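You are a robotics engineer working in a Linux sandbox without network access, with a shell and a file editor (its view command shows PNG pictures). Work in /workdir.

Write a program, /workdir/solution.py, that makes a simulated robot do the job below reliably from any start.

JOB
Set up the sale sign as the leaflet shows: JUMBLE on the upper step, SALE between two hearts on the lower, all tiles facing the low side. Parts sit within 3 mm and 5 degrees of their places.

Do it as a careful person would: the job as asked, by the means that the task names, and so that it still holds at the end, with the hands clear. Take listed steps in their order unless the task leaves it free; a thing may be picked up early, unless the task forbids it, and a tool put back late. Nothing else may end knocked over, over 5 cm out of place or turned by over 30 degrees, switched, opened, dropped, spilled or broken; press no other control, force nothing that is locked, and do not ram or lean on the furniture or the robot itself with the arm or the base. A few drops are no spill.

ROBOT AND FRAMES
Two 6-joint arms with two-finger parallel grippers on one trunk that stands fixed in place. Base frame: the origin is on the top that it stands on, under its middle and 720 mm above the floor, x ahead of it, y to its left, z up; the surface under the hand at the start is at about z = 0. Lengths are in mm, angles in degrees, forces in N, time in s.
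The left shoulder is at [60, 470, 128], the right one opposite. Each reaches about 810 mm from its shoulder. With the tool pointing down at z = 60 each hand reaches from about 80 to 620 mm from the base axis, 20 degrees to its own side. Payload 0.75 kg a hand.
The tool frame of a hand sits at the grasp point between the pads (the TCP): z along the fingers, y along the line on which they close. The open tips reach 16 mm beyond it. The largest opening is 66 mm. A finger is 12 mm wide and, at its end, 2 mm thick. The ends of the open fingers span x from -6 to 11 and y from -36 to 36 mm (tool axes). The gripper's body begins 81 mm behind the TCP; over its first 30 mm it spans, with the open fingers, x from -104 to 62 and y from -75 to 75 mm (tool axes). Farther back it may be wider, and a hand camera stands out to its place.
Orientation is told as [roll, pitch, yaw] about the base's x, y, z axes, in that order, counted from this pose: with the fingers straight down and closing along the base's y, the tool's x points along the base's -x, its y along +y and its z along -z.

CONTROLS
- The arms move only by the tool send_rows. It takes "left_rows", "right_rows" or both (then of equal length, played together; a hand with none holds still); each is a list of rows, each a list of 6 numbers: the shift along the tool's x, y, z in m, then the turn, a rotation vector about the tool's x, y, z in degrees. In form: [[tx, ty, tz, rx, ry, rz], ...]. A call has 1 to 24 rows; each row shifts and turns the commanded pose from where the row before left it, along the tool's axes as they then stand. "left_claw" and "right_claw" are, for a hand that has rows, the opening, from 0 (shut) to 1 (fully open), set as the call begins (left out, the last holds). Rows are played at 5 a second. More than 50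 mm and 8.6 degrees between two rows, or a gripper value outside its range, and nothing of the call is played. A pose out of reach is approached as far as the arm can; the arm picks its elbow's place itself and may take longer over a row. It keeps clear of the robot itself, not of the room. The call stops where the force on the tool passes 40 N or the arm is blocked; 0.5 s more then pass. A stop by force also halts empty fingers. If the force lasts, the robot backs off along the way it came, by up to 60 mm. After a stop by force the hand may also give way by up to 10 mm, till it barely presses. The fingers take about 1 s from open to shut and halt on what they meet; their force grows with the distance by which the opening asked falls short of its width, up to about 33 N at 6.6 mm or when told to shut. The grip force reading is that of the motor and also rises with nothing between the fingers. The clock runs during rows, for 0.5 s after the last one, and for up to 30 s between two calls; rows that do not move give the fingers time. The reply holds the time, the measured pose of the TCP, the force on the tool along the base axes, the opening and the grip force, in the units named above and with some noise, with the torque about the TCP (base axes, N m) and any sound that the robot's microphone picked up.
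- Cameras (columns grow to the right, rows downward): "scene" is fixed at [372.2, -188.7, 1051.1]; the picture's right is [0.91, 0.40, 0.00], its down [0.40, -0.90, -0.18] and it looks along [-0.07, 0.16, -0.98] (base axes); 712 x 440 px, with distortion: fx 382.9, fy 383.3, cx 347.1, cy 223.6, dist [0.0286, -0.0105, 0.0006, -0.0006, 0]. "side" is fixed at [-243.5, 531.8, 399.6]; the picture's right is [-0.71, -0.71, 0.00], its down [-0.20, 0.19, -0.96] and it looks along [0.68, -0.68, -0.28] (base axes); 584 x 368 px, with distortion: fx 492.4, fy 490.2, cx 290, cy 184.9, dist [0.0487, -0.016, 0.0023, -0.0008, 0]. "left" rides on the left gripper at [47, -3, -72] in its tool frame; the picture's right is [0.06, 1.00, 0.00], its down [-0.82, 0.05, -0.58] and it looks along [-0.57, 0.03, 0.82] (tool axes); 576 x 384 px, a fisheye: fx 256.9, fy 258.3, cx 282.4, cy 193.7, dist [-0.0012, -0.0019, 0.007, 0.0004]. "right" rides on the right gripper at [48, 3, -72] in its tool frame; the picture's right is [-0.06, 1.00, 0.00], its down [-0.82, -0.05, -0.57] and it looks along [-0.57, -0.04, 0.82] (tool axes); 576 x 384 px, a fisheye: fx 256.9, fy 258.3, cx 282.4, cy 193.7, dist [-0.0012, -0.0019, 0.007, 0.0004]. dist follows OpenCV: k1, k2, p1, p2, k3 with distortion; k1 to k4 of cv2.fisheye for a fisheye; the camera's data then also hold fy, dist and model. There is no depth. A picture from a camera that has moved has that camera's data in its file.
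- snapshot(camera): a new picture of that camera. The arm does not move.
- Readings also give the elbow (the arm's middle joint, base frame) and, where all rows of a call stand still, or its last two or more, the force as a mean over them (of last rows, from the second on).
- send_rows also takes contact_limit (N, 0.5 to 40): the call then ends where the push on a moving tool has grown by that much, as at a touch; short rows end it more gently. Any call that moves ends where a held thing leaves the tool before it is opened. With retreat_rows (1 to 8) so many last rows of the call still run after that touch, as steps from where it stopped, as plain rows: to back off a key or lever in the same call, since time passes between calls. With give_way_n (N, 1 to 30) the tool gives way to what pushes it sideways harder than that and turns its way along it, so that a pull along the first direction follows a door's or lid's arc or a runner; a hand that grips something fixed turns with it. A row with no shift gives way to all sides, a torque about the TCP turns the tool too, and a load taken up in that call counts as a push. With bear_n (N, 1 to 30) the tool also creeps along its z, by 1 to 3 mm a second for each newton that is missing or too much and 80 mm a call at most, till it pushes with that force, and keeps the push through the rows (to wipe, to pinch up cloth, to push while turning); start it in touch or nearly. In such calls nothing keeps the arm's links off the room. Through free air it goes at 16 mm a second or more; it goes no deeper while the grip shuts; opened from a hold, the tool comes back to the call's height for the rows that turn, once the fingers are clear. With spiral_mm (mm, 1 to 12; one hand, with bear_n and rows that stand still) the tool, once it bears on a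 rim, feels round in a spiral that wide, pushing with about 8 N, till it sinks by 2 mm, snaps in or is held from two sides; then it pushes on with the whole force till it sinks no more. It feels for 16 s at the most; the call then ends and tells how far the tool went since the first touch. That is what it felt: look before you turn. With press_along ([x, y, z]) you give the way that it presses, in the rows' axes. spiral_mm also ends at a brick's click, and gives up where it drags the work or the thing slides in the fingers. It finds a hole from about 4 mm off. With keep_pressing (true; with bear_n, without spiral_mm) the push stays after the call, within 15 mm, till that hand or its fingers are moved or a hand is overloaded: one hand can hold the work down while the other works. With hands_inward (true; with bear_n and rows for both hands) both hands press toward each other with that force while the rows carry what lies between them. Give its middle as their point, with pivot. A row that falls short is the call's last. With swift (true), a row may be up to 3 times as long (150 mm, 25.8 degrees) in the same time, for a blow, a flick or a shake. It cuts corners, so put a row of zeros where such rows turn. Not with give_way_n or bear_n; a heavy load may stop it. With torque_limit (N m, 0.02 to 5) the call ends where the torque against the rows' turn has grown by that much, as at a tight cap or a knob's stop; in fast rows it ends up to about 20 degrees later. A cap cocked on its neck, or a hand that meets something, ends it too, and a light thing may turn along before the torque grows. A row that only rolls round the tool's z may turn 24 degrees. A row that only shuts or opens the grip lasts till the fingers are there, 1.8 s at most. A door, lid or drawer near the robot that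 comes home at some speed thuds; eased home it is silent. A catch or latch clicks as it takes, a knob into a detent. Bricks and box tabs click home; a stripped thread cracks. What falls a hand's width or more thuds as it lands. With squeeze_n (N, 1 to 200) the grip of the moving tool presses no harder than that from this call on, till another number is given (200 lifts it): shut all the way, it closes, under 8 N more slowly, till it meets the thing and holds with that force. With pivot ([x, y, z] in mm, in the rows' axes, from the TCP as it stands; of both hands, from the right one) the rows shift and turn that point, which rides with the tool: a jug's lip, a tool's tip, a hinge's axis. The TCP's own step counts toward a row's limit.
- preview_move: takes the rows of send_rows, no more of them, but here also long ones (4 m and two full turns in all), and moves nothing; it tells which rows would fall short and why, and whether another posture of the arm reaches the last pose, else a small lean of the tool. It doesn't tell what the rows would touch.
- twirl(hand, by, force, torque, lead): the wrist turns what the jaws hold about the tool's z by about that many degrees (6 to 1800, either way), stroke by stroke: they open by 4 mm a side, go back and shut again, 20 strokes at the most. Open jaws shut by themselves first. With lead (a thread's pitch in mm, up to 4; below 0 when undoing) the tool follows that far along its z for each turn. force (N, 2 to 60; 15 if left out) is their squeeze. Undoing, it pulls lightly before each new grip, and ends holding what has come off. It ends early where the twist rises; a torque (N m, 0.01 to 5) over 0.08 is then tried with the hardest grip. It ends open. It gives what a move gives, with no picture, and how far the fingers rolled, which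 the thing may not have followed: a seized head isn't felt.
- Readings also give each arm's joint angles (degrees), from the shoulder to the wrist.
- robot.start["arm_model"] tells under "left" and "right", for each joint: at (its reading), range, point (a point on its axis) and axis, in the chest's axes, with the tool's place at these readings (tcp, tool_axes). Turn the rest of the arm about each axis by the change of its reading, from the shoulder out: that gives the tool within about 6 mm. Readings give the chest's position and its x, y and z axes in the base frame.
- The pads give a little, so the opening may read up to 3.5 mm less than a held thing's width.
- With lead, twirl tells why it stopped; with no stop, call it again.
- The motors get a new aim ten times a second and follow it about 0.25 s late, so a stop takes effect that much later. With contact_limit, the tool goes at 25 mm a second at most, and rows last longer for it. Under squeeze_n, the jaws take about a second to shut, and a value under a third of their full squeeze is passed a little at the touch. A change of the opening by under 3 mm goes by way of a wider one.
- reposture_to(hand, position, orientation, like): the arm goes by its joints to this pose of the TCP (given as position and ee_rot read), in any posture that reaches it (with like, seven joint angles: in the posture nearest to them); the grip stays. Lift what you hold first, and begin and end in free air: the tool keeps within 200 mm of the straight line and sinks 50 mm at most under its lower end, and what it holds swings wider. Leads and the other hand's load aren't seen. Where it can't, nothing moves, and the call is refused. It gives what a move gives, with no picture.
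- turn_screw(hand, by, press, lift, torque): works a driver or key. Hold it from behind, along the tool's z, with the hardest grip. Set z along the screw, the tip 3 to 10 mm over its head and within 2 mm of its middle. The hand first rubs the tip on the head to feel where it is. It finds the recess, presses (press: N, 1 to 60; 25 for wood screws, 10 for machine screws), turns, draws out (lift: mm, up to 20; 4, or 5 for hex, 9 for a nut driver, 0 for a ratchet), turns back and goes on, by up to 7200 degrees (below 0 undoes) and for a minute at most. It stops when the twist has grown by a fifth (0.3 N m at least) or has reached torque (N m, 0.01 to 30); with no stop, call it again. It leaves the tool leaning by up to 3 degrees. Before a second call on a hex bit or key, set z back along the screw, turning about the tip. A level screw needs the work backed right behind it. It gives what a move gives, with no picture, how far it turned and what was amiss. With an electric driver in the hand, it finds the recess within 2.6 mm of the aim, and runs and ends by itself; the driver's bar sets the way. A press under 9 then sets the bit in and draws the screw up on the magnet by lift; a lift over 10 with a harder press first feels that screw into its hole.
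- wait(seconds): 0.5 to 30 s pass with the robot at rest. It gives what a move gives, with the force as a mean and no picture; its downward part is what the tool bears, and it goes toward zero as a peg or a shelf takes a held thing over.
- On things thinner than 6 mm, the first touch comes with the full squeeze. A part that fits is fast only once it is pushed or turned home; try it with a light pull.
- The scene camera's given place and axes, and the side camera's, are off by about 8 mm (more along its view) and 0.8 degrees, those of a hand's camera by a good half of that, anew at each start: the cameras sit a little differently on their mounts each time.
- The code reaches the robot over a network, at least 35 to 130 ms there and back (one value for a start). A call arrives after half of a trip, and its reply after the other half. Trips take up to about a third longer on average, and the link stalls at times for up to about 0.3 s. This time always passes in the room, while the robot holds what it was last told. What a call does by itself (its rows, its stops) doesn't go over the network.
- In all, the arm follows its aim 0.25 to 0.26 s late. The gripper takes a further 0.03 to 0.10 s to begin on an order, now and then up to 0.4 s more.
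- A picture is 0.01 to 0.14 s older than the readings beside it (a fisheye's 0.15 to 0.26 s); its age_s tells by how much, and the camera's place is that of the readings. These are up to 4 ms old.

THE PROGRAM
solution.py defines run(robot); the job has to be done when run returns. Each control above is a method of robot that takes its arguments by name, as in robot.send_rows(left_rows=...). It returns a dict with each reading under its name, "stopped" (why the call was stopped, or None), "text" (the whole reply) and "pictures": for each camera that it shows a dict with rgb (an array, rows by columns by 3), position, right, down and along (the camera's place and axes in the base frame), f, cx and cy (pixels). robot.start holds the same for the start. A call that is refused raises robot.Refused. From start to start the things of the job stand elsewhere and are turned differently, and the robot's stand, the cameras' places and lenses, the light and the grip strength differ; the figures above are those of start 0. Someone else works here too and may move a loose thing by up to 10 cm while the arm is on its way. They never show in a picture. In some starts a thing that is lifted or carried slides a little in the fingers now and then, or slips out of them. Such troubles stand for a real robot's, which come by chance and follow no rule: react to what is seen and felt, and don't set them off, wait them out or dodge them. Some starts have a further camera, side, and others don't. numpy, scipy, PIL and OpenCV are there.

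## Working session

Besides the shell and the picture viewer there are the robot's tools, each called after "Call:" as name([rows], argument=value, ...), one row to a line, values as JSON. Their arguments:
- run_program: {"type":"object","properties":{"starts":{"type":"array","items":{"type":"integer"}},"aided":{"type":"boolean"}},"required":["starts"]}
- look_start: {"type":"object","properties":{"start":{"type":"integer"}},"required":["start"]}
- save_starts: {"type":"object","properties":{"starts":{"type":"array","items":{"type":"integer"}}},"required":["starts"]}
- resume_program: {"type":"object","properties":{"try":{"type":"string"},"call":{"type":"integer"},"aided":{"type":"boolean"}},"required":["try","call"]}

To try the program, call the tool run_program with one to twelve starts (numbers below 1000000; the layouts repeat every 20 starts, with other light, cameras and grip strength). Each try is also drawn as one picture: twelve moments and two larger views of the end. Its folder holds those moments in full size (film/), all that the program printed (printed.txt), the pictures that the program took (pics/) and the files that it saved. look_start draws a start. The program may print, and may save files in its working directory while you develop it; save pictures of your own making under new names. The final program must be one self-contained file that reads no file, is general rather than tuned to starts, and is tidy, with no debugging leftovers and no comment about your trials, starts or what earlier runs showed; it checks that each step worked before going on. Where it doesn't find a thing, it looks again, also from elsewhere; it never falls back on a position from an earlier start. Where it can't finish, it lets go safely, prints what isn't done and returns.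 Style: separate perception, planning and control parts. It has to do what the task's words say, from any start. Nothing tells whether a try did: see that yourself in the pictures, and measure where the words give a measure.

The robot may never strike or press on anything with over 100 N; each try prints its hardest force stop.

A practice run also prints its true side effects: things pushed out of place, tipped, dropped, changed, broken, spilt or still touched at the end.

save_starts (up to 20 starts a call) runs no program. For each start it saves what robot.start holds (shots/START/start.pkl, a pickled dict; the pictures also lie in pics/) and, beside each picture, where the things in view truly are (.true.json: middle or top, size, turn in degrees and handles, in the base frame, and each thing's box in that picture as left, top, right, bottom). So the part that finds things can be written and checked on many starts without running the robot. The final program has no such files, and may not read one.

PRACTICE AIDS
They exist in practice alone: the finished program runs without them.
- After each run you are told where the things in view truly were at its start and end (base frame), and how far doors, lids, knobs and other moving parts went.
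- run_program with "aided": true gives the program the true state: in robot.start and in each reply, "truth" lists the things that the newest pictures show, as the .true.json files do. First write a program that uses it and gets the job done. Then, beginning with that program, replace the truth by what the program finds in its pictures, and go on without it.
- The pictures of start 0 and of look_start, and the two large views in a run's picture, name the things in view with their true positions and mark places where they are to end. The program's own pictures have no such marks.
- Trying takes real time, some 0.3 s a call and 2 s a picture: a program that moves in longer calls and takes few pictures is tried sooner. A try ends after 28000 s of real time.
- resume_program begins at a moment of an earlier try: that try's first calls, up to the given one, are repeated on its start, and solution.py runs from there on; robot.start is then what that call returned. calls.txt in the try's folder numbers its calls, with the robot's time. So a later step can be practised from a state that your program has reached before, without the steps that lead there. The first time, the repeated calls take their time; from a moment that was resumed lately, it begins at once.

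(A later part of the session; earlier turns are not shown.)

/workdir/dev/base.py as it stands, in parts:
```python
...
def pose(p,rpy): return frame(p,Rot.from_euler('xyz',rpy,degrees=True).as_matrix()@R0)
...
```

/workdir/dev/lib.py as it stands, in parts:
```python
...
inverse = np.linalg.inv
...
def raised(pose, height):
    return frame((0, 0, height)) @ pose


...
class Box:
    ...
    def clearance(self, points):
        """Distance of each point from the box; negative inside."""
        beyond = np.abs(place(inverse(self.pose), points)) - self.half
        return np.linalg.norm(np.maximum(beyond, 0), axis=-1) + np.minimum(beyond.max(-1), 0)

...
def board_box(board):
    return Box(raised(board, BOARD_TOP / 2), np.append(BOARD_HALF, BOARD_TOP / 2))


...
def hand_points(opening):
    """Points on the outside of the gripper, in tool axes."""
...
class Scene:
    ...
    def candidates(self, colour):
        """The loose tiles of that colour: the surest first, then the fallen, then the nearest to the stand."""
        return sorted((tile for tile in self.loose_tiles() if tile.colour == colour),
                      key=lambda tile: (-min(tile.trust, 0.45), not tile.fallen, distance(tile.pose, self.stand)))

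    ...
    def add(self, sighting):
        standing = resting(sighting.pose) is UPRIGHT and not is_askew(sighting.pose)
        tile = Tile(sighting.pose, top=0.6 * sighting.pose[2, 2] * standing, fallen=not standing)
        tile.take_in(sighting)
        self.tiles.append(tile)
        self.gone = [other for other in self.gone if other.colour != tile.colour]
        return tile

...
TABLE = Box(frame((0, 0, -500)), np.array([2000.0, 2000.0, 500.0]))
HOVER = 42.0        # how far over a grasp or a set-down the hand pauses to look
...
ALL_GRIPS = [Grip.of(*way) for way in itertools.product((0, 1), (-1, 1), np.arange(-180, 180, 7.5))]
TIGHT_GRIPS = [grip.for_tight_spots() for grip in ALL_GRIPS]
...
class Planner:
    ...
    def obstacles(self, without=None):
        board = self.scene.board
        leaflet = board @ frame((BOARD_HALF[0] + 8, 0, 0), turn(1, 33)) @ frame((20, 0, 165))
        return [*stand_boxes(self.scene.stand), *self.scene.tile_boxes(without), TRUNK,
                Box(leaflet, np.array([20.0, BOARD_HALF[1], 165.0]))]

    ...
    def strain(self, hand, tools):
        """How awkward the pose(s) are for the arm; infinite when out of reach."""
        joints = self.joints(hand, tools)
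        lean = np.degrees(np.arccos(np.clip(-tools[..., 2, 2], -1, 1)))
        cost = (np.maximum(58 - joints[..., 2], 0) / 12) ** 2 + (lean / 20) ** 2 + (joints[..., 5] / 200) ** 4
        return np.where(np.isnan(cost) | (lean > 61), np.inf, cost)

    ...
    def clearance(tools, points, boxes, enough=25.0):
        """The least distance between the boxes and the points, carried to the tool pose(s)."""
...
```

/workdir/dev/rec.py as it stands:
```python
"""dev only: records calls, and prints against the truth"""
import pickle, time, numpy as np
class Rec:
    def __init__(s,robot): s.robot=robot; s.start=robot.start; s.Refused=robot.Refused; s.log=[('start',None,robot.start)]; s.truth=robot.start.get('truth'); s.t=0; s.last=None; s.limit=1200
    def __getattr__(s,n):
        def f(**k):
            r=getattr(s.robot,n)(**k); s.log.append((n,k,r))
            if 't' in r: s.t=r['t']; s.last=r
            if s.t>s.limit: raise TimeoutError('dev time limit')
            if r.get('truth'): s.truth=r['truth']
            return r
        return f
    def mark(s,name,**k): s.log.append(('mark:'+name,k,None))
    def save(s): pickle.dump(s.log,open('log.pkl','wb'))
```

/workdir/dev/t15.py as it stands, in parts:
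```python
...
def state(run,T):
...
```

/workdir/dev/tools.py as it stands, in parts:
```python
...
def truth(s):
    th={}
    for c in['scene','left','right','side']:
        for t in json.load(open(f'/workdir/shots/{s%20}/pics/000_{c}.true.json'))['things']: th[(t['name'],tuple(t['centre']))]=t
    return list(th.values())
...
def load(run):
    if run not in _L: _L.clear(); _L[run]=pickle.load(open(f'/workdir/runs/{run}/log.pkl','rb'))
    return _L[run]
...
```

```bash
cd /workdir && cat src/20_model.py src/60_control.py
```

```text
# ======================================================================================
# The things and the arms
# ======================================================================================

BOARD_TOP = 12.0
BOARD_HALF = np.array([190.0, 380.0])

# A tile's axes: x from its face to its back, y to the reader's left, z to its top.
TILE_HALF = np.array([9.0, 21.0, 30.0])

# The stand's axes: x from the low side to the high side, y to the reader's left, z = 0 on the table.
STAND_HALF = np.array([47.3, 154.0])
RISER_X = 7.9
POCKET_PITCH = 48.0
POCKET_HALF_WIDTH = 21.7
POCKET_DEPTH = 14.0


@dataclass(frozen=True)
class Step:
    name: str
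    pocket_x: float
    pocket_half_thickness: float
    top: float
    from_x: float
    to_x: float


UPPER = Step("upper", 27.5, 10.2, 90.0, RISER_X, STAND_HALF[0])
LOWER = Step("lower", -28.6, 9.75, 39.9, -STAND_HALF[0], RISER_X)


@dataclass(frozen=True)
class Pocket:
    step: Step
    index: int
    letter: str
    colour: str

    def __str__(self):
        return f"{self.letter} in pocket {self.index + 1} of the {self.step.name} step"

    @property
    def mouth(self):
        """The middle of the opening, in the stand's frame."""
        return np.array([self.step.pocket_x, (2.5 - self.index) * POCKET_PITCH, self.step.top])

    @property
    def seat(self):
        """The pose of a tile that is home, in the stand's frame."""
        return frame(self.mouth + [0, 0, TILE_HALF[2] - POCKET_DEPTH])


COLOUR_OF = {"J": "red", "U": "orange", "M": "yellow", "B": "green", "L": "blue", "E": "purple",
             "S": "teal", "A": "pink", "heart": "white"}

# In the order of the leaflet's steps.
POCKETS = [Pocket(step, index, letter, COLOUR_OF[letter])
           for step, letters in ((UPPER, "JUMBLE"), (LOWER, ["heart", *"SALE", "heart"]))
           for index, letter in enumerate(letters)]


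STAND_FOOT = BOARD_TOP + 1.6      # where its sides seem to end
STAND_SECTION = np.array([(x, 0, z) for x, z in (
    (LOWER.from_x, STAND_FOOT), (LOWER.from_x, LOWER.top), (RISER_X, LOWER.top), (RISER_X, UPPER.top),
    (UPPER.to_x, UPPER.top), (UPPER.to_x, STAND_FOOT))])


def board_box(board):
    return Box(raised(board, BOARD_TOP / 2), np.append(BOARD_HALF, BOARD_TOP / 2))


def stand_boxes(stand, margin=0.0):
    return [Box(stand @ frame(((step.from_x + step.to_x) / 2, 0, (step.top + BOARD_TOP) / 2)),
                np.array([(step.to_x - step.from_x) / 2, STAND_HALF[1], (step.top - BOARD_TOP) / 2]) + margin)
            for step in (UPPER, LOWER)]


FULL_OPENING = 66.0
TOOL_DOWN = np.diag([-1.0, 1.0, -1.0])
MOUNT_SPREAD = np.array([3, 3, 6, 0.8, 0.8, 0.8])     # of a hand camera's given pose, in its own axes

# The lines of a finger that the hand camera sees against the background, in tool axes with y
# counted outward from the jaw: start, end, and the way into the finger.
FINGER_LINES = np.array([[[8.68, 2.57, 16.0], [14.97, 15.57, -15.0], [-1, 0, -1]],
                         [[8.0, -0.24, 16.88], [-1.0, 0.02, 16.7], [0, 1, 0]],
                         [[-1.54, 0.04, 16.0], [-16.26, 4.03, -25.0], [0, 1, 0]]])


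# A finger's cross sections: z, x from, x to, thickness. Then the gripper's body: lower and upper corners.
FINGER_SECTIONS = np.array([[-81, -32, 32, 25], [-55, -30, 38, 25], [-35, -22, 25, 22], [-15, -13, 15, 15.6],
                            [16.5, -1.5, 8.7, 2.6]])
HAND_BLOCKS = np.array([[[-32, -75, -111], [32, 75, -81]], [[30, -20, -100], [66, 20, -58]],
                        [[-104, -38, -125], [-30, 38, -84]], [[-50, -50, -230], [50, 50, -111]]])


def surface_points(low, high, spacing=15):
    """Points on the faces of a box."""
    axes = [np.linspace(a, b, int(np.ceil((b - a) / spacing)) + 1) for a, b in zip(low, high)]
    grid = np.stack(np.meshgrid(*axes), -1).reshape(-1, 3)
    return grid[(np.isclose(grid, low) | np.isclose(grid, high)).any(1)]


BODY_POINTS = np.vstack([surface_points(low, high, 18 if high[2] > -100 else 40) for low, high in HAND_BLOCKS])
TILE_POINTS = surface_points(-TILE_HALF, TILE_HALF, 12)


def hand_points(opening):
    """Points on the outside of the gripper, in tool axes."""
    points = [BODY_POINTS]
    for z in np.linspace(FINGER_SECTIONS[0, 0], FINGER_SECTIONS[-1, 0], 12):
        start, end, thickness = (np.interp(z, FINGER_SECTIONS[:, 0], column) for column in FINGER_SECTIONS.T[1:])
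        across = [side * (opening / 2 + out) for side in (-1, 1) for out in (0, thickness)]
        points.append(list(itertools.product(np.linspace(start, end, 2 + int((end - start) / 20)), across, [z])))
    return np.vstack(points)


def tool_reading(reply, hand):
    rotation = Rotation.from_euler("xyz", reply[f"{hand}_ee_rot"], degrees=True).as_matrix()
    return frame(reply[f"{hand}_position"], rotation @ TOOL_DOWN)


class Kinematics:
    """The arm as its readings tell it: six joints, the last three meeting in the wrist."""

    def __init__(self, start, hand):
        model = start["arm_model"][hand]
        shoulder, elbow, wrist = (np.array(model["point"][i]) for i in (1, 3, 5))
        self.shoulder = shoulder + start["chest position"]
        self.sense = float(np.sign(model["axis"][0][2]))
        at = np.delete(model["at"], 2)
        self.upper_arm = (turn(2, self.sense * at[0]) @ turn(1, at[1])).T @ (elbow - shoulder) * [1, 0, 1]
        self.forearm = np.linalg.norm(wrist - elbow)
        self.hand = np.linalg.norm(model["tcp"] - wrist)

    def tool(self, joints):
        q = np.moveaxis(np.asarray(joints, float), -1, 0)
        swing = turn(2, self.sense * q[0])
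        forearm = swing @ turn(1, q[1] + q[2])
        tool = forearm @ turn(2, self.sense * q[3]) @ turn(1, q[4]) @ turn(2, self.sense * q[5])
        elbow = self.shoulder + swing @ turn(1, q[1]) @ self.upper_arm
        return frame(elbow + forearm[..., 2] * self.forearm + tool[..., 2] * self.hand, tool)

    def joints(self, tool):
        """Elbow-up joint angles for the pose(s); NaN where the wrist is out of reach."""
        wrist = tool[..., :3, 3] - tool[..., :3, 2] * self.hand - self.shoulder
        span, upper, fore = np.linalg.norm(wrist, axis=-1), np.linalg.norm(self.upper_arm), self.forearm
        with np.errstate(invalid="ignore"):
            lean = np.degrees(np.arccos(wrist[..., 2] / span))
            at_shoulder = np.degrees(np.arccos((upper ** 2 + span ** 2 - fore ** 2) / (2 * upper * span)))
            at_wrist = np.degrees(np.arccos((fore ** 2 + span ** 2 - upper ** 2) / (2 * fore * span)))
        swing = np.degrees(np.arctan2(wrist[..., 1], wrist[..., 0]))
        shoulder = lean - at_shoulder - heading(self.upper_arm[[2, 0]])
        rest = np.swapaxes(turn(2, swing) @ turn(1, lean + at_wrist), -1, -2) @ tool[..., :3, :3]
        roll = np.degrees(np.arctan2(rest[..., 1, 2], rest[..., 0, 2]))
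        bend = np.degrees(np.arccos(np.clip(rest[..., 2, 2], -1, 1)))
        spin = np.degrees(np.arctan2(rest[..., 2, 1], -rest[..., 2, 0]))
        return np.stack([self.sense * swing, shoulder, lean + at_wrist - shoulder,
                         self.sense * roll, bend, self.sense * spin], -1)


class Calibration:
    """Where tool and camera truly are at given joint readings, learnt from what the camera sees.

    The unknowns are the joints' zero errors, the pose of the arm's foot, the camera's mount, and
    how far the anchor (the stand, where it was first seen) is shifted and turned on the table.
    """

    PRIOR = np.array([2, 1.5, 1.5, 4, 2.5, 2.5, 6, 6, 5, 0.8, 1.0, 1.5, *MOUNT_SPREAD, 8, 8, 3])
    MODEL_NOISE = np.array([0.4, 0.4, 0.4, 0.1, 0.1, 0.1])

    def __init__(self, kinematics, given_mount):
        self.kinematics, self.given_mount = kinematics, given_mount
        self.foot = frame(kinematics.shoulder * [1, 1, 0])
        self.anchor = frame((350, 0, 0))
        self.sightings = []
        self.mount_sighting = None
        self.adopt(np.zeros(len(self.PRIOR)))
        self.covariance = np.diag(self.PRIOR ** 2)

    def adopt(self, unknowns):
        self.unknowns = unknowns
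        self.zero_errors, self.base, self.mount = self.unpack(unknowns)

    def unpack(self, unknowns):
        slip = self.anchor @ frame((*unknowns[18:20], 0), turn(2, unknowns[20])) @ inverse(self.anchor)
        return (unknowns[:6], slip @ self.foot @ twist(unknowns[6:12]) @ inverse(self.foot),
                self.given_mount @ twist(unknowns[12:18]))

    def tool(self, joints):
        return self.base @ self.kinematics.tool(joints + self.zero_errors)

    def camera(self, joints, unknowns=None):
        zero_errors, base, mount = self.unpack(self.unknowns if unknowns is None else unknowns)
        return base @ self.kinematics.tool(joints + zero_errors) @ mount

    def joints(self, tool):
        return self.kinematics.joints(inverse(self.base) @ tool) - self.zero_errors

    def camera_covariance(self, joints):
        """Of the camera's pose, in its own axes."""
        back = inverse(self.camera(joints))
        slopes = np.array([untwist(back @ self.camera(joints, self.unknowns + 0.01 * step)) / 0.01
                           for step in np.eye(len(self.PRIOR))]).T
        return slopes @ self.covariance @ slopes.T + np.diag(self.MODEL_NOISE ** 2)

    def learn_mount(self, mount, covariance):
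        self.mount_sighting = (inverse(mount), self.weights(covariance))
        self.solve()

    def learn_camera(self, joints, camera, covariance):
        weights = self.weights(covariance + np.diag(self.MODEL_NOISE ** 2))
        self.sightings.append((joints, inverse(camera), weights))
        self.solve()

    @staticmethod
    def weights(covariance):
        return inverse(np.linalg.cholesky(covariance))

    def solve(self):
        if self.sightings:
            joints, seen, weights = (np.array(column) for column in zip(*self.sightings))

        def misfit(unknowns):
            parts = [unknowns / self.PRIOR]
            if self.mount_sighting:
                parts.append(self.mount_sighting[1] @ untwist(self.mount_sighting[0] @ self.unpack(unknowns)[2]))
            if self.sightings:
                errors = untwist(seen @ self.camera(joints, unknowns))
                parts.append((weights @ errors[..., None]).ravel())
            return np.concatenate(parts)

        result = least_squares(misfit, self.unknowns, loss="soft_l1", f_scale=2.5, xtol=1e-4, max_nfev=12)
        self.adopt(result.x)
        self.covariance = inverse(result.jac.T @ result.jac + np.diag(0.01 / self.PRIOR ** 2))
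# ======================================================================================
# Control
# ======================================================================================

class Mishap(Exception):
    """A step did not go as planned."""


class GiveUp(Exception):
    """The job cannot go on."""


class Arm:
    """One arm, moved by joint angles. Its joints sag and trail their aim by friction, which is made up for."""

    STILL = [0.0] * 6

    def __init__(self, robot, hand):
        self.robot, self.hand = robot, hand
        self.kinematics = Kinematics(robot.start, hand)
        self.read(robot.start)
        self.lag_errors = np.zeros((2, 6))
        self.aim = self.joints - 0.7 * self.lags(self.joints).mean(0)
        self.tile, self.grip = None, None
        given_mount = inverse(tool_reading(robot.start, hand)) @ Picture(robot.start["pictures"][hand]).pose
        self.calibration = Calibration(self.kinematics, given_mount)

    def read(self, reply):
        self.joints = self.kinematics.joints(tool_reading(reply, self.hand))
        self.opening, self.time = reply[f"{self.hand}_width"], reply["t"]

    def lags(self, joints):
        """Reading less aim, of joints that rise and of joints that fall."""
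        upper_arm, forearm = joints[1] + heading(self.kinematics.upper_arm[[2, 0]]), joints[1] + joints[2]
        load = np.sin(np.radians([upper_arm, forearm])) @ [1, 0.65]
        sag = np.array([0, 1.06 * load, 0.22, 0, 0.11, 0])
        friction = np.array([0.19, 0.55 + 0.52 * abs(load), 0.51, 0.15, 0.3, 0.23])
        return [sag - friction, sag + friction] + self.lag_errors

    @property
    def tool(self):
        return self.calibration.tool(self.joints)

    @property
    def held_pose(self):
        return self.tool @ inverse(self.grip.pose)

    def rest(self):
        self.read(self.robot.wait(seconds=0.5))

    def spans(self, width):
        """Whether the shut fingers stand as far apart as on a thing of that width."""
        return abs(self.opening - (width - 1.5)) < 3.5

    def picture(self, data=None):
        """A picture by the hand's camera, taken once the arm is at rest; or the given one."""
        if data is None:
            self.rest()
            data = self.robot.snapshot(camera=self.hand)["pictures"][self.hand]
        picture = Picture(data)
        picture.joints, picture.pose = self.joints, self.calibration.camera(self.joints)
        picture.mask_fingers(self.calibration.mount, self.opening)
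        return picture

    def send(self, rows, opening=None, **options):
        """Plays the rows; returns why they were stopped, or None."""
        if opening is not None:
            options[f"{self.hand}_claw"] = float(np.clip(opening / FULL_OPENING, 0, 1))
        for first in range(0, len(rows), 24):
            try:
                reply = self.robot.send_rows(**{f"{self.hand}_rows": rows[first:first + 24]}, **options)
            except self.robot.Refused as refusal:
                raise GiveUp(f"the robot refused a move: {refusal}") from refusal
            self.read(reply)
            if reply["stopped"]:
                self.aim = self.joints
                return reply["stopped"]
            if "out of reach" in reply["text"]:
                self.aim = self.joints - self.lags(self.joints).mean(0)
                return "a pose was out of reach"
        return None

    def rows_through(self, aims):
        rows = []
        for start, end in zip([self.aim, *aims], aims):
            for count in itertools.count(1):
                poses = self.kinematics.tool(np.linspace(start, end, count + 1))
                steps = untwist(inverse(poses[:-1]) @ poses[1:])
                if np.linalg.norm(steps[:, :3], axis=1).max() < 45 and np.linalg.norm(steps[:, 3:], axis=1).max() < 8.4:
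                    break
            rows += (steps * [0.001, 0.001, 0.001, 1, 1, 1]).tolist()
        return rows

    def follow(self, path, opening=None, touching=False):
        """Moves through the joint angles. A joint that has nowhere to go keeps its aim."""
        aims, aim, at, run = [], self.aim, self.joints, np.zeros(6)
        for joints in path:
            step = np.where(np.abs(joints - at) > 0.08, joints - at, 0)
            at, run = at + step, np.where(run * step < 0, step, run + step)
            aim = np.where(step != 0, joints - np.where(step > 0, *self.lags(joints)), aim)
            aims.append(aim)
        rows = self.rows_through(aims)
        self.aim = aim
        stopped = self.send(rows, opening)
        if stopped:
            raise Mishap(f"the {self.hand} arm was stopped: {stopped}")
        if not touching:
            news = np.clip(self.joints - aim - self.lags(self.joints), -1, 1) * [run > 0.6, run < -0.6]
            self.lag_errors = np.clip(self.lag_errors + 0.2 * news, -0.8, 0.8)

    def settle(self, tool, tolerance=2.0, tries=2):
        """Closes in on a nearby tool pose, moving only the joints that are well off."""
        goal = self.calibration.joints(tool)
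        for _ in range(tries):
            if is_near(self.tool, tool, tolerance, tolerance):
                break
            off = np.abs(goal - self.joints) > np.array([0.15, 0.15, 0.2, 0.3, 0.3, 0.6])
            self.follow([np.where(off, goal, self.joints)])

    def set_opening(self, opening):
        self.send([self.STILL], opening)
```

```bash
cd /workdir && cat dev/faults.py dev/t15.py dev/flt.sh; ls runs | tail -30
```

```text
"""dev only: makes the program's own mishaps (drops, wrong beliefs) to exercise its recovery"""
from tools import *
import lib
CFG=json.load(open('/workdir/dev/faults.json'))
def install(log,fmt,RB):
    rng=np.random.default_rng(int(np.asarray(RB.start['pictures']['left']['rgb'],np.int64).sum())+CFG.get('seed',0))
    RB.limit=CFG['limit']; S=dict(due=None,takes=0,last=-9,stand=rng.integers(*CFG['stand_at']) if rng.random()<CFG['stand'] else -1,drops=0)
    take=Job.take
    def take2(j,arm,tile,grip):
        S['takes']+=1; S['due']=None
        r=take(j,arm,tile,grip)
        if not tile.fallen and S['takes']-S['last']>1 and S['takes']>CFG.get('from',0) and S['drops']<CFG.get('drops',9) and rng.random()<CFG['drop']: S['due']=rng.integers(0,4); S['last']=S['takes']
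        return r
    Job.take=take2
    follow=Arm.follow
    def follow2(a,path,opening=None,touching=False):
        if a.tile and S['due'] is not None and not touching and len(path)>2:
            S['due']-=1
            if S['due']<0:
                S['due']=None; S['drops']+=1; k=rng.integers(1,len(path)-1)
                follow(a,path[:k]); log('FAULT drop',a.tile.colour,'at',fmt(a.held_pose[:3,3])); follow(a,path[k:k+1],a.grip.width+8); a.set_opening(a.grip.width+8); a.set_opening(0)
                raise Mishap('(injected) it left the tool')
        return follow(a,path,opening,touching)
    Arm.follow=follow2
    adv=Job.advance
    def adv2(j,target):
        sc=j.scene; c=sc.candidates(target.colour)
        if S['takes']==S['stand']:
            S['stand']=-1
            for _ in range(200):
                a=rng.uniform(0,2*np.pi); d=rng.uniform(30,100); new=frame((d*np.cos(a),d*np.sin(a),0))@sc.stand@frame(rotation=turn(2,rng.uniform(-15,15)))
                if all(b.clearance(place(t.pose,TILE_POINTS)).min()>10 for b in stand_boxes(new) for t in sc.loose_tiles()):
                    log('FAULT stand believed at',fmt(new[:2,3]),'not',fmt(sc.stand[:2,3])); sc.move_stand(new); break
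        elif c and not c[0].fallen and S['takes']-S['last']>1 and rng.random()<CFG['move']:
            t=c[0] if rng.random()<.7 else sc.loose_tiles()[rng.integers(len(sc.loose_tiles()))]; S['last']=S['takes']
            for _ in range(200):
                a=rng.uniform(0,2*np.pi); d=rng.uniform(15,100); new=frame((d*np.cos(a),d*np.sin(a),0))@t.pose@frame(rotation=turn(2,rng.uniform(-40,40)))
                if j.planner.clearance(new,TILE_POINTS,[b for b in j.planner.obstacles(t)])>8:
                    log('FAULT',t.colour,'believed at',fmt(new[:2,3]),'not',fmt(t.pose[:2,3])); t.pose=new; break
        return adv(j,target)
    Job.advance=adv2
# state at the last rest before a time: why no route?
from tools import *
def state(run,T):
    L=load(run); t=0
    for i,(name,kw,r) in enumerate(L):
        if r and 't' in r: t=r['t']
        if t>T: break
        if name=='mark:state': st=kw['state']; tt=t
    j=Job(FakeRobot(L[0][2])); sc,arms=pickle.loads(st); j.scene=sc; j.surveyed=True
    for h,(c,q,o,g,ti) in arms.items():
        a=j.arms[h]; a.calibration,a.joints,a.opening,a.grip=c,q,o,g; a.tile=None if ti is None else sc.tiles[ti]
    j.planner=Planner(sc,{h:a.calibration for h,a in j.arms.items()}); return tt,j
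if __name__=='__main__':
  for a in sys.argv[1:]:
    run,T,hand=a.split(':'); t,j=state(run,float(T)); arm=j.arms[hand]; P=j.planner; c=arm.calibration
    print('==',a,t,'joints',arm.joints,'tcp',arm.tool[:3,3],'z',arm.tool[:3,2],'x',arm.tool[:3,0],arm.opening,arm.tile and arm.held_pose[:3,3])
    pts=hand_points(arm.opening); boxes=P.obstacles(arm.tile)
    print('  roundtrip',c.joints(arm.tool),'clear',[(b.pose[:3,3].round(),round(P.clearance(arm.tool,pts,[b]))) for b in boxes if P.clearance(arm.tool,pts,[b])<10])
    for h in (0,125,175,225):
        up=P.lifted(hand,arm.tool,h); l=None if up is None else P.line(hand,arm.tool,c.tool(up))
        print('  ',h,up,None if l is None else P.clearance(c.tool(l),pts,boxes))
#!/bin/bash
# condensed log of a run: flt.sh 011_start44 [from] [to]
grep -v -E "corner|sits .* True|bearings" /workdir/runs/$1/out.txt | awk -v a=${2:-0} -v b=${3:-99999} '$1>=a && $1<=b' | sed -E 's/ stand [0-9]+\/[0-9]+.*//; s/ size [0-9. ]+//g; s/([0-9])\.[0-9]( |$)/\1\2/g; s/PRINT Mishap//' | grep -v "^ *[0-9]* *held" | awk '{k=$0; sub(/^ *[0-9]+ /,"",k); if(k==p){n++}else{if(n)print "      x"n; n=0; print} p=k}' | cut -c1-140
012_start108
012_start111
012_start114
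012_start117
012_start118
012_start119
013_start120
013_start121
013_start122
013_start126
013_start127
013_start129
013_start130
013_start132
013_start133
013_start134
013_start135
013_start136
014_start140
014_start141
014_start142
014_start143
014_start144
014_start145
014_start146
014_start147
014_start149
014_start152
014_start153
014_start156
```

```bash
cd /workdir && dev/flt.sh 014_start145 | tail -60; echo ------; dev/flt.sh 014_start152 | tail -50
```

```text
   59 take left red True w42/40 moved 4 0 -3 at 527 107 42 off 0 0 -0
   75 set_down 258 43 42
   86   add brown 309 26 42 up 0 0 1 q0.72 face 0 top 0
   90 take right red True w18/16 moved -1 0 0 at 259 45 41 off 0 0 -0
  121 take right orange True w18/16 moved -0 0 -0 at 389 -413 42 off -1 -1 -0
  155 take right yellow True w18/16 moved 0 0 0 at 364 -343 42 off 1 -0 0
  191 take left green True w18/16 moved 0 -0 1 at 484 195 42 off 0 -1 -0
  207 set_down 257 -16 42
  223 take right green True w18/16 moved -0 -0 0 at 256 -18 42 off 0 1 -0
  232 FAULT drop green at 385 -137 171
  235 : (injected) it left the tool
  238 search green [ 385.59 -137.57  157.59]
  261   add green 466 -60 21 up 1 0 -0 q1.00 face 7 top 0
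  261   stray green 4 spot 474 -62 9 truth 467 -61 21
  261   lacking []
  277 read_face blue 2 4
  289 take right blue True w18/16 moved -0 -0 0 at 264 -325 42 off -0 0 -0
  319 take left purple True w18/16 moved -0 0 -0 at 442 109 42 off 0 1 0
  336 set_down 257 -16 42
  351 take right purple True w18/16 moved 0 -0 0 at 255 -17 43 off -1 -0 -0
  377 read_face white 2 4
  391 take left teal True w18/16 moved 0 -0 -1 at 370 124 41 off 0 0 -0
  408 set_down 257 -16 42
  423 take right teal True w18/16 moved 0 -0 0 at 257 -17 42 off -0 -0 -0
  453 take right pink True w18/16 moved -1 -1 2 at 473 -416 42 off -0 -2 -0
  487 take right blue True w18/16 moved 0 -0 5 at 519 -330 42 off -1 0 -0
  508 FAULT brown believed at 383 -346 not 434 -328
  519 read_face purple 2 4
  538 take right purple True w18/16 moved 0 0 -0 at 271 111 41 off -2 -2 -0
  572 take left white True w18/16 moved -0 0 -0 at 398 196 42 off -0 -0 -0
  587 set_down 258 13 42
  602 take right white True w18/16 moved 0 2 1 at 259 16 41 off -1 -1 -0
  656 take left white True w18/16 moved 0 0 -0 at 313 198 43 off 0 -0 0
  674 set_down 258 43 42
  691 take right white True w18/16 moved -0 2 1 at 258 44 42 off -0 -0 0
  757 PRINT Giving up, since the tries are used up. Not done: B in pocket 4 of the upper step.
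------
   60 take left red True w18/16 moved 2 -0 -2 at 480 51 44 off -0 0 -0
   77 set_down 210 -11 42
   92 take right red True w18/16 moved 0 0 0 at 213 -11 40 off -0 0 -0
   93 FAULT drop red at 213 -12 91
   96 : (injected) it left the tool
   99 search red [213.35 -12.15 103.94]
  121   add red 213 -12 42 up -0 0 1 q1.00 face 3 top 2
  121   stray red 4 spot 225 -14 9 truth 208 -12 42
  121   lacking []
  140 take right red True w18/16 moved -0 0 0 at 213 -12 41 off 0 0 0
  171 take right orange True w18/16 moved -0 0 -0 at 335 -450 42 off -0 0 -0
  203 take right yellow True w18/16 moved -1 0 -5 at 303 -381 42 off -0 -0 -0
  235 take left green True w18/16 moved -0 0 1 at 439 139 43 off -1 -0 0
  250 set_down 210 -11 42
  267 take right green True w18/16 moved -0 0 0 at 209 -10 41 off 0 -1 -0
  297 take right blue True w18/16 moved 0 0 0 at 217 -378 41 off -0 -0 -0
  329 take left purple True w18/16 moved 1 1 1 at 396 54 43 off -0 -0 -0
  346 set_down 210 -11 42
  363 take right purple True w18/16 moved 0 0 0 at 211 -11 41 off -1 -0 -0
  395 take left white True w18/16 moved 0 0 -0 at 353 141 42 off 0 0 0
  415 set_down 210 -11 42
  432 take right white True w18/16 moved -0 1 -0 at 210 -10 41 off -0 -0 -0
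  464 take left teal True w18/16 moved 0 0 -0 at 311 55 42 off -0 -0 0
  478 set_down 210 -11 42
  495 take right teal True w18/16 moved -0 0 0 at 211 -11 41 off 0 -0 0
  502 FAULT drop teal at 285 -95 116
  506 : (injected) it left the tool
  508 search teal [286.69 -95.12 106.21]
  527   add teal 304 -92 65 up -0 0 0 q1.00 face 5 top 5
  527   stray teal 4 spot 305 -90 49 truth 300 -90 65
  527   lacking []
  540 read_face pink 2 4
  557 take right pink True w18/16 moved -0 0 0 at 433 -460 42 off 0 0 0
  595 take right blue True w18/16 moved 0 -0 -0 at 473 -384 42 off -0 -0 -0
  616 FAULT purple believed at 190 3 not 226 56
  622   add purple 226 56 42 up 0 0 1 q0.86 face 0 top 1
  622 : the purple tile doesn't show where it was
  638 read_face purple 2 3
  655 take right purple True w18/16 moved -0 0 0 at 226 56 42 off 0 -0 -0
  689 take right white True w18/16 moved -0 0 0 at 256 141 42 off 0 0 -0
  690 FAULT drop white at 256 134 88
  694 : (injected) it left the tool
  696 search white [255.37 129.52 101.51]
  734   stray white 4 spot 190 -40 9 truth 248 136 42.0| 289 -40 56
  734   add white 256 134 39 up 0 0 1 q0.83 face 0 top 1
  734   lacking []
  744 read_face white 2 3
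  761 take right white True w18/16 moved -1 0 0 at 256 134 41 off -0 -0 -0
  841 PRINT Giving up, since the tries are used up. Not done: S in pocket 2 of the lower step.
```

```bash
cd /workdir && cat dev/tools.py dev/devrun.py dev/v.py; cat build.sh
```

```text
import sys,pickle,json,time; sys.path.insert(0,'/workdir/dev')
from lib import *
np.set_printoptions(linewidth=200,suppress=True,precision=2)
def truth(s):
    th={}
    for c in['scene','left','right','side']:
        for t in json.load(open(f'/workdir/shots/{s%20}/pics/000_{c}.true.json'))['things']: th[(t['name'],tuple(t['centre']))]=t
    return list(th.values())
def true_stand(T): c=[t for t in T if 'stand' in t['name']][0]; return frame((*c['centre'][:2],0),turn(2,c['yaw']+90))
def true_tiles(T): return [(t['name'].split()[0].replace('heart','white'),frame(t['centre'],turn(2,t['yaw']+90))) for t in T if 'tile' in t['name']]
def start(s): return pickle.load(open(f'/workdir/shots/{s}/start.pkl','rb'))
def canvas(p,sc=1,mask=True):
    im=p.rgb[...,::-1].copy()
    if mask: im[p.clear==0]=im[p.clear==0]*.6+(60,0,0)
    return cv2.resize(im.astype(np.uint8),None,fx=sc,fy=sc,interpolation=cv2.INTER_CUBIC)
def dots(im,uv,sc=1,col=(0,255,0)):
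    for u in uv: cv2.circle(im,tuple(np.round(((u+.5)*sc-.5)*16).astype(int)),12,col,-1,cv2.LINE_AA,4)
def wire(im,p,T,half,sc=1,col=(0,255,0)):
    C=np.array(list(itertools.product((-1,1),repeat=3)))
    for a,b in itertools.combinations(C,2):
        if abs(a-b).sum()==2:
            uv=(p.pixels(place(T,np.linspace(a*half,b*half,8)))+.5)*sc-.5; cv2.polylines(im,[np.round(uv*16).astype(np.int32)],False,col,1,cv2.LINE_AA,4)
def sheet(ims,n,name='/workdir/m1.png'):
    h=max(i.shape[0] for i in ims); w=max(i.shape[1] for i in ims); ims=[np.pad(i,((0,h-i.shape[0]),(0,w-i.shape[1]),(0,0))) for i in ims]
    ims=ims+[np.zeros_like(ims[0])]*((-len(ims))%n); cv2.imwrite(name,np.vstack([np.hstack(ims[i:i+n]) for i in range(0,len(ims),n)]))
def loadset(name='set1'):
    for s,h,i,p in pickle.load(open(f'/workdir/dev/{name}.pkl','rb')):
        q=Picture.__new__(Picture); q.__dict__.update(p.__dict__); q.rgb=p.rgb.astype(np.float32); q.clear=p.clear.astype(np.float32); yield s,h,i,q
import lib as _lib
_fs=Scene.fit_stand
def _fit_stand(s,p,*a,**k): p.last_fit=_fs(s,p,*a,**k); return p.last_fit
Scene.fit_stand=_fit_stand
class FakeRobot:
    def __init__(s,start): s.start=start
_L={}
def load(run):
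    if run not in _L: _L.clear(); _L[run]=pickle.load(open(f'/workdir/runs/{run}/log.pkl','rb'))
    return _L[run]
def replay(run,only=None):
    """yields (index, time, job, arm, picture data, truth) for every snapshot of a logged run"""
    L=load(run); n=0; t=0; state=None
    for i,(name,kw,r) in enumerate(L):
        if r and 't' in r: t=r['t']
        if name=='mark:state': state=kw['state']
        if name=='snapshot':
            n+=1; hand=kw['camera']
            if hand not in('left','right') or (only and not only(n,t)): continue
            j=Job(FakeRobot(L[0][2])); sc,arms=pickle.loads(state); j.scene=sc; sc.__dict__.setdefault("homes",[]); j.surveyed=len(sc.tiles)>0
            for h,(c,q,o,g,ti) in arms.items():
                a=j.arms[h]; a.calibration,a.joints,a.opening,a.grip=c,q,o,g; a.tile=None if ti is None else sc.tiles[ti]
            j.planner=Planner(sc,{h:a.calibration for h,a in j.arms.items()})
            tr=r.get('truth') or next((e[2]['truth'] for e in L[i:] if e[2] and e[2].get('truth')),None)
            yield n,t,j,j.arms[hand],r['pictures'][hand],tr
def at(run,t):
    """the last snapshot at or before that time"""
    return list(replay(run,lambda n,tt: t-25<tt<=t+.6))[-1]
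"""dev wrapper: runs lib.Job with diagnostics written to out.txt"""
import sys; sys.path.insert(0,'/workdir/dev')
import lib, traceback, builtins
from tools import *
from rec import Rec
F=None; RB=None
def log(*a): F.write(f'{RB.t:5.0f} '+' '.join(str(x) for x in a)+'\n'); F.flush()
def fmt(v): return ' '.join(f'{x:.1f}' for x in v)
def wrap(cls,name,before=None,after=None):
    f=getattr(cls,name)
    def g(self,*a,**k):
        if before: before(self,*a,**k)
        r=f(self,*a,**k)
        if after: after(self,r,*a,**k)
        return r
    setattr(cls,name,g)
def snap(j): RB.mark('state',n=sum(e[0]=='snapshot' for e in RB.log),state=pickle.dumps((j.scene,{h:(a.calibration,a.joints,a.opening,a.grip,a.tile and j.scene.tiles.index(a.tile)) for h,a in j.arms.items()})))
def install():
    lib.print=lambda *a: (log('PRINT',*a),builtins.print(*a))
    wrap(Job,'get_bearings',after=lambda j,r: (log('bearings',len(j.scene.tiles),'tiles',[len(a.calibration.sightings) for a in j.arms.values()],' '.join(f'{t.colour[:3]}:{t.trust:.1f}/{t.face:.1f}' for t in j.scene.tiles)),setattr(j,'stand0',j.scene.stand)))
    wrap(Arm,'rest',after=lambda a,r: snap(JOB))
    def ini(j,r,*a):
        global JOB; JOB=j
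    wrap(Job,'__init__',after=ini)
    def tk(j,arm,tile,grip): j._p=tile.pose
    wrap(Job,'take',before=tk,after=lambda j,r,arm,tile,grip: log('take',arm.hand,tile.colour,True,f'w{grip.width:.0f}/{arm.opening} moved',fmt(untwist(inverse(j._p)@tile.pose)[[0,1,5]]),'at',fmt(tile.pose[:3,3]),'off',fmt(untwist(inverse(grip.pose)@arm.grip.pose)[[0,2,4]])))
    def sh(j,arm): j._g=arm.grip.pose
    wrap(Job,'sight_held',before=sh,after=lambda j,p,arm: log('  held',fmt(untwist(inverse(j._g)@arm.grip.pose)[[0,2,4]]),f'stand {p.last_fit.matched}/{p.last_fit.tried}',fmt(untwist(inverse(j.stand0)@j.scene.stand)[[0,1,5]]),'local',fmt(untwist(inverse(j.scene.stand)@p.stand)[:3]) if p.stand is not None else ''))
    cp=lib.corner_place; lib.corner_place=lambda *a: (log('  corner',fmt(cp(*a))),cp(*a))[1]
    wrap(Job,'read_face',after=lambda j,r,t: log('read_face',t.colour,f'{t.face:.1f} {t.top:.1f}'))
    wrap(Job,'search',before=lambda j,c: log('search',c,j.scene.last_seen(c)),after=lambda j,r,c: log('  lacking',j.scene.lacking()))
    def told(s,c): return ' | '.join(f"{fmt(t['centre'])} size {fmt(t['size'])}" for t in RB.truth or [] if t['name'].startswith(c.replace('white','heart')))
    wrap(Scene,'note_stray',after=lambda s,r,ps,c,spot: log('  stray',c,len(ps),'spot',fmt(spot),'truth',told(s,c)))
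    wrap(Scene,'add',after=lambda s,t,g: JOB.surveyed and log('  add',t.colour,fmt(t.pose[:3,3]),'up',fmt(t.pose[2,:3]),f'q{g.quality:.2f} face {t.face:.1f} top {t.top:.1f}'))
    wrap(Job,'seek_stand',before=lambda j: log('seek_stand'),after=lambda j,r: log('  stand',fmt(j.scene.stand[:2,3])))
    wrap(Job,'set_down',after=lambda j,r,arm,g: log('set_down',fmt(g[:3,3])))
    wrap(Scene,'see_seated',after=lambda s,r,t,p: log('  sits',t.pocket.letter,r and sits_well(r),r and f'{r.quality:.2f} {fmt(untwist(r.pose))} glyph {r.face:.1f} {r.top:.1f}',f'stand {p.last_fit.matched}/{p.last_fit.tried}'))
def run(robot,main=None):
    global F,RB
    F=open('out.txt','w'); RB=Rec(robot); install()
    import os
    if os.path.exists('/workdir/dev/faults.json'):
        import faults; faults.install(log,fmt,RB)
    try: (main or lib.run)(RB)
    except Exception: traceback.print_exc(file=F); print('EXCEPTION')
    RB.save(); F.close()
"""v.py run:t run:t ... : shows the pictures nearest those times with the scene's tiles"""
from tools import *
ims=[]
for a in sys.argv[1:]:
    run,ts=a.split(':')
    for t in ts.split(','):
        n,tt,j,arm,d,tr=at(run,float(t)); p=j.look(arm,d); im=canvas(p,1.3,False)
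        for x in j.scene.tiles:
            if x is not arm.tile and not x.pocket and distance(x.pose,p.pose)<400: wire(im,p,x.pose,TILE_HALF,1.3)
        f=p.last_fit; uv=p.project(place(f.pose,f.edges.points)); dots(im,uv[f.hits],1.3,(255,255,0)); dots(im,uv[~f.hits],1.3,(0,0,255))
        cv2.putText(im,f'{run} {tt:.0f} {arm.hand} {p.last_fit.matched}/{p.last_fit.tried}',(5,20),0,.6,(0,255,255),2); ims.append(im[:440,40:-40])
sheet(ims,min(3,len(ims)))
#!/bin/bash
# builds lib.py (all parts); "final" also writes solution.py, "dev" the logging wrapper
cd /workdir; python - <<'P'
import glob
open('dev/lib.py','w').write('\n\n'.join(open(f).read() for f in sorted(glob.glob('src/*.py'))))
P
if [ "$1" = final ]; then cp dev/lib.py solution.py; fi
if [ "$1" = dev ]; then printf "import sys; sys.path.insert(0,'/workdir/dev')\nfrom devrun import run\n" > solution.py; fi
```

```bash
cd /workdir/dev && cat > t23.py <<'E'
# why is there no pick for a fallen tile?
from t15 import *
for a in sys.argv[1:]:
    run,T,col=a.split(':'); t,j=state(run,float(T)); P=j.planner; sc=j.scene
    tile=sc.candidates(col)[0]; loc=inverse(sc.stand)@tile.pose
    print('==',a,t,'stand',sc.stand[:2,3],'tile in stand',loc[:3,3],'axes\n',loc[:3,:3].T)
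    boxes=P.obstacles(tile)
    for grips in (ALL_GRIPS,TIGHT_GRIPS):
        out=[]
        for hand in P.calibrations:
            for g in grips:
                tool=tile.pose@g.pose; s=P.strain(hand,np.array([tool,raised(tool,HOVER)])).max()
                if np.isfinite(s):
                    tools=np.array([raised(tool,h) for h in np.linspace(0,HOVER,4)]); bs=[*boxes,TABLE,board_box(sc.board)]
                    cl=[P.clearance(tools,hand_points(g.opening),[b]) for b in bs]; k=int(np.argmin(cl))
                    out.append((round(cl[k],1),hand,g.width,tool[:3,2].round(2),round(s,1),k,len(bs),bs[k].pose[:3,3].round()))
        out.sort(key=lambda o:-o[0])
        for o in out[:6]: print('  ',*o)
        print()
E
python t23.py 014_start145:262:green 014_start152:530:teal; python v.py 014_start145:256,261 014_start152:521,527
```

```text
Traceback (most recent call last):
  File "/workdir/dev/t23.py", line 5, in <module>
    tile=sc.candidates(col)[0]; loc=inverse(sc.stand)@tile.pose
         ~~~~~~~~~~~~~~~~~~^^^
IndexError: list index out of range
```

View /workdir/m1.png

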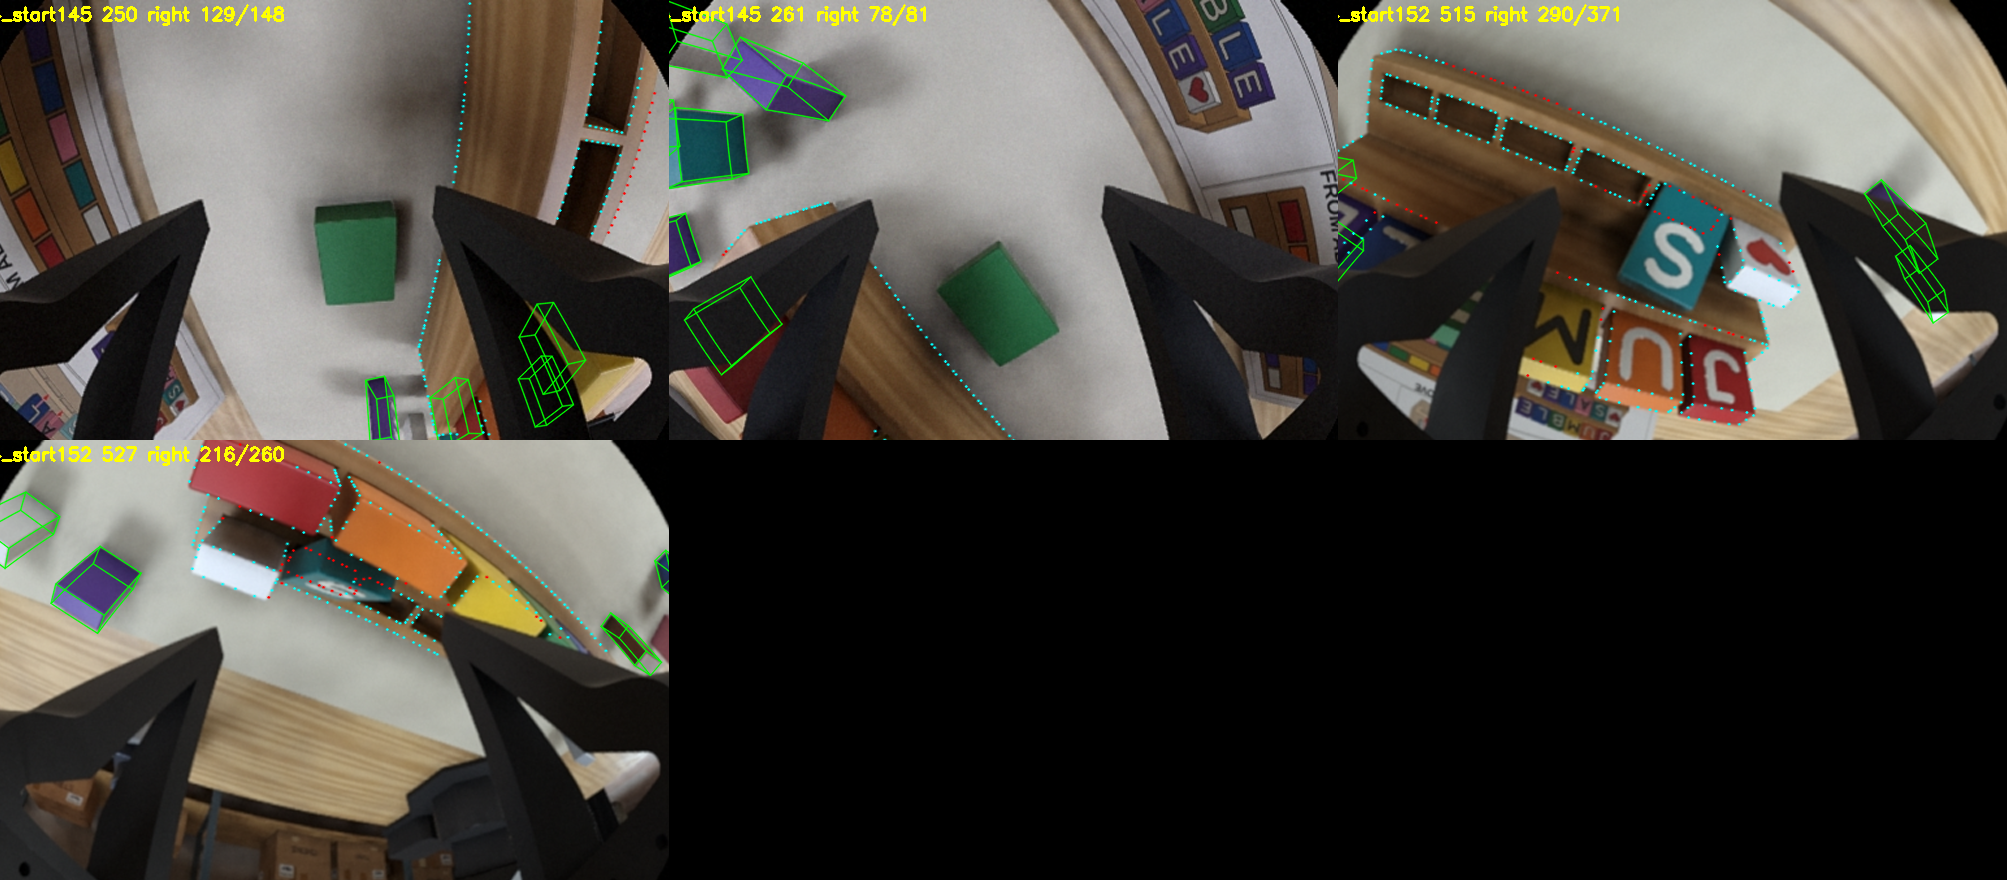

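```bash
cd /workdir/dev && python t23.py 014_start145:278:green 014_start152:541:teal
```

```text
== 014_start145:278:green 277.2 stand [ 365.32 -108.61] tile in stand [100.06  49.74  21.29] axes
 [[-0.    0.    1.  ]
 [-1.   -0.06 -0.  ]
 [ 0.06 -1.    0.  ]]
   -8.5 right 42.0 [-0.02  0.38 -0.92] 1.3 2 20 [393. -85. 106.]
   -8.5 right 42.0 [-0.02  0.5  -0.87] 2.3 2 20 [393. -85. 106.]
   -8.6 right 42.0 [-0.01  0.13 -0.99] 0.7 2 20 [393. -85. 106.]
   -8.6 right 42.0 [-0.01  0.13 -0.99] 0.7 2 20 [393. -85. 106.]
   -8.7 right 42.0 [-0.02  0.5  -0.87] 2.3 2 20 [393. -85. 106.]
   -8.7 right 42.0 [-0.02  0.38 -0.92] 1.4 2 20 [393. -85. 106.]

   -4.7 left 42.0 [ 0.02 -0.5  -0.87] 4.9 12 20 [394. -37. 106.]
   -4.9 left 42.0 [ 0.02 -0.5  -0.87] 5.4 12 20 [394. -37. 106.]
   -8.5 right 42.0 [-0.02  0.38 -0.92] 1.3 2 20 [393. -85. 106.]
   -8.5 right 42.0 [-0.02  0.5  -0.87] 2.3 2 20 [393. -85. 106.]
   -8.6 right 42.0 [-0.01  0.13 -0.99] 0.7 2 20 [393. -85. 106.]
   -8.6 right 42.0 [-0.01  0.13 -0.99] 0.7 2 20 [393. -85. 106.]

== 014_start152:541:teal 540.2 stand [ 319.98 -163.3 ] tile in stand [-17.    70.35  64.13] axes
 [[ 0.81  0.12 -0.57]
 [-0.01  0.98  0.19]
 [ 0.59 -0.15  0.8 ]]
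   0.9 right 42.0 [ 0.41  0.17 -0.9 ] 1.8 4 19 [294. -43.  56.]
   0.1 right 42.0 [ 0.53  0.16 -0.84] 2.8 4 19 [294. -43.  56.]
   -0.3 right 42.0 [ 0.29  0.18 -0.94] 1.1 4 19 [294. -43.  56.]
   -0.6 right 42.0 [ 0.41  0.17 -0.9 ] 1.8 4 19 [294. -43.  56.]
   -0.8 right 42.0 [ 0.53  0.16 -0.84] 2.8 4 19 [294. -43.  56.]
   -1.5 right 42.0 [ 0.16  0.19 -0.97] 0.6 4 19 [294. -43.  56.]

   0.5 right 42.0 [ 0.41  0.17 -0.9 ] 1.8 4 19 [294. -43.  56.]
   0.2 right 42.0 [ 0.53  0.16 -0.84] 2.8 4 19 [294. -43.  56.]
   -0.1 right 42.0 [ 0.03  0.19 -0.98] 0.3 4 19 [294. -43.  56.]
   -0.7 right 42.0 [ 0.29  0.18 -0.94] 1.1 4 19 [294. -43.  56.]
   -0.9 right 42.0 [ 0.16  0.19 -0.97] 0.6 4 19 [294. -43.  56.]
   -1.0 right 42.0 [ 0.41  0.17 -0.9 ] 1.8 4 19 [294. -43.  56.]
```

```bash
cd /workdir/dev && cat > t24.py <<'E'
# did anything move on its own in the aided runs? compares each thing's truth over time with the hands' distance
from tools import *
import glob,os
for d in sorted(glob.glob('/workdir/runs/0*_start*')):
    run=os.path.basename(d)
    if not os.path.exists(d+'/log.pkl') or int(run[:3])<7: continue
    try: L=pickle.load(open(d+'/log.pkl','rb'))
    except Exception as e: print(run,'unreadable'); continue
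    s=int(run.split('start')[1]); T0=truth(s)
    first={(t['name'],i):np.array(t['centre']) for i,t in enumerate(T0)}
    touched=set(); out=[]; t=0; seen=set()
    for name,kw,r in L:
        if not r or not isinstance(r,dict): continue
        t=r.get('t',t)
        for h in('left','right'):
            if f'{h}_position' in r:
                p=np.array(r[f'{h}_position'])
                for k,c in first.items():
                    if 'tile' in k[0] and np.linalg.norm(p-c)<45: touched.add(k[0])
        for th in r.get('truth') or []:
            if th['name'] in touched or th['name'] in seen: continue
            cs=[c for k,c in first.items() if k[0]==th['name']]
            if cs:
                dd=min(np.linalg.norm(c-th['centre']) for c in cs)
                if dd>8: out.append((round(t),th['name'],round(dd))); seen.add(th['name'])
    print(run,out)
E
timeout 560 python t24.py 2>&1 | tail -90
```

```text
007_start0 []
007_start11 []
007_start4 []
008_start0 [(260, 'stepped sign stand', 10)]
008_start1 []
008_start11 []
008_start2 [(696, 'stepped sign stand', 9)]
008_start3 [(209, 'stepped sign stand', 9)]
008_start4 []
009_start10 []
009_start14 []
009_start17 []
009_start18 []
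009_start5 []
009_start8 []
010_start26 []
010_start27 []
010_start29 []
010_start32 []
010_start33 []
010_start35 []
010_start36 []
010_start39 []
010_start40 []
010_start41 []
010_start42 []
010_start43 []
011_start44 []
011_start45 []
011_start46 []
011_start47 []
011_start48 []
011_start49 [(73, 'purple letter tile', 52)]
011_start50 []
011_start51 []
011_start53 []
011_start55 []
011_start56 []
011_start59 []
012_start100 []
012_start101 []
012_start102 []
012_start103 []
012_start104 []
012_start105 []
012_start108 []
012_start111 []
012_start114 []
012_start117 []
012_start118 []
012_start119 []
014_start140 []
014_start141 []
014_start142 []
014_start143 [(322, 'stepped sign stand', 8)]
014_start144 []
014_start145 []
014_start146 []
014_start147 []
014_start149 []
014_start152 []
014_start153 []
014_start156 []
```

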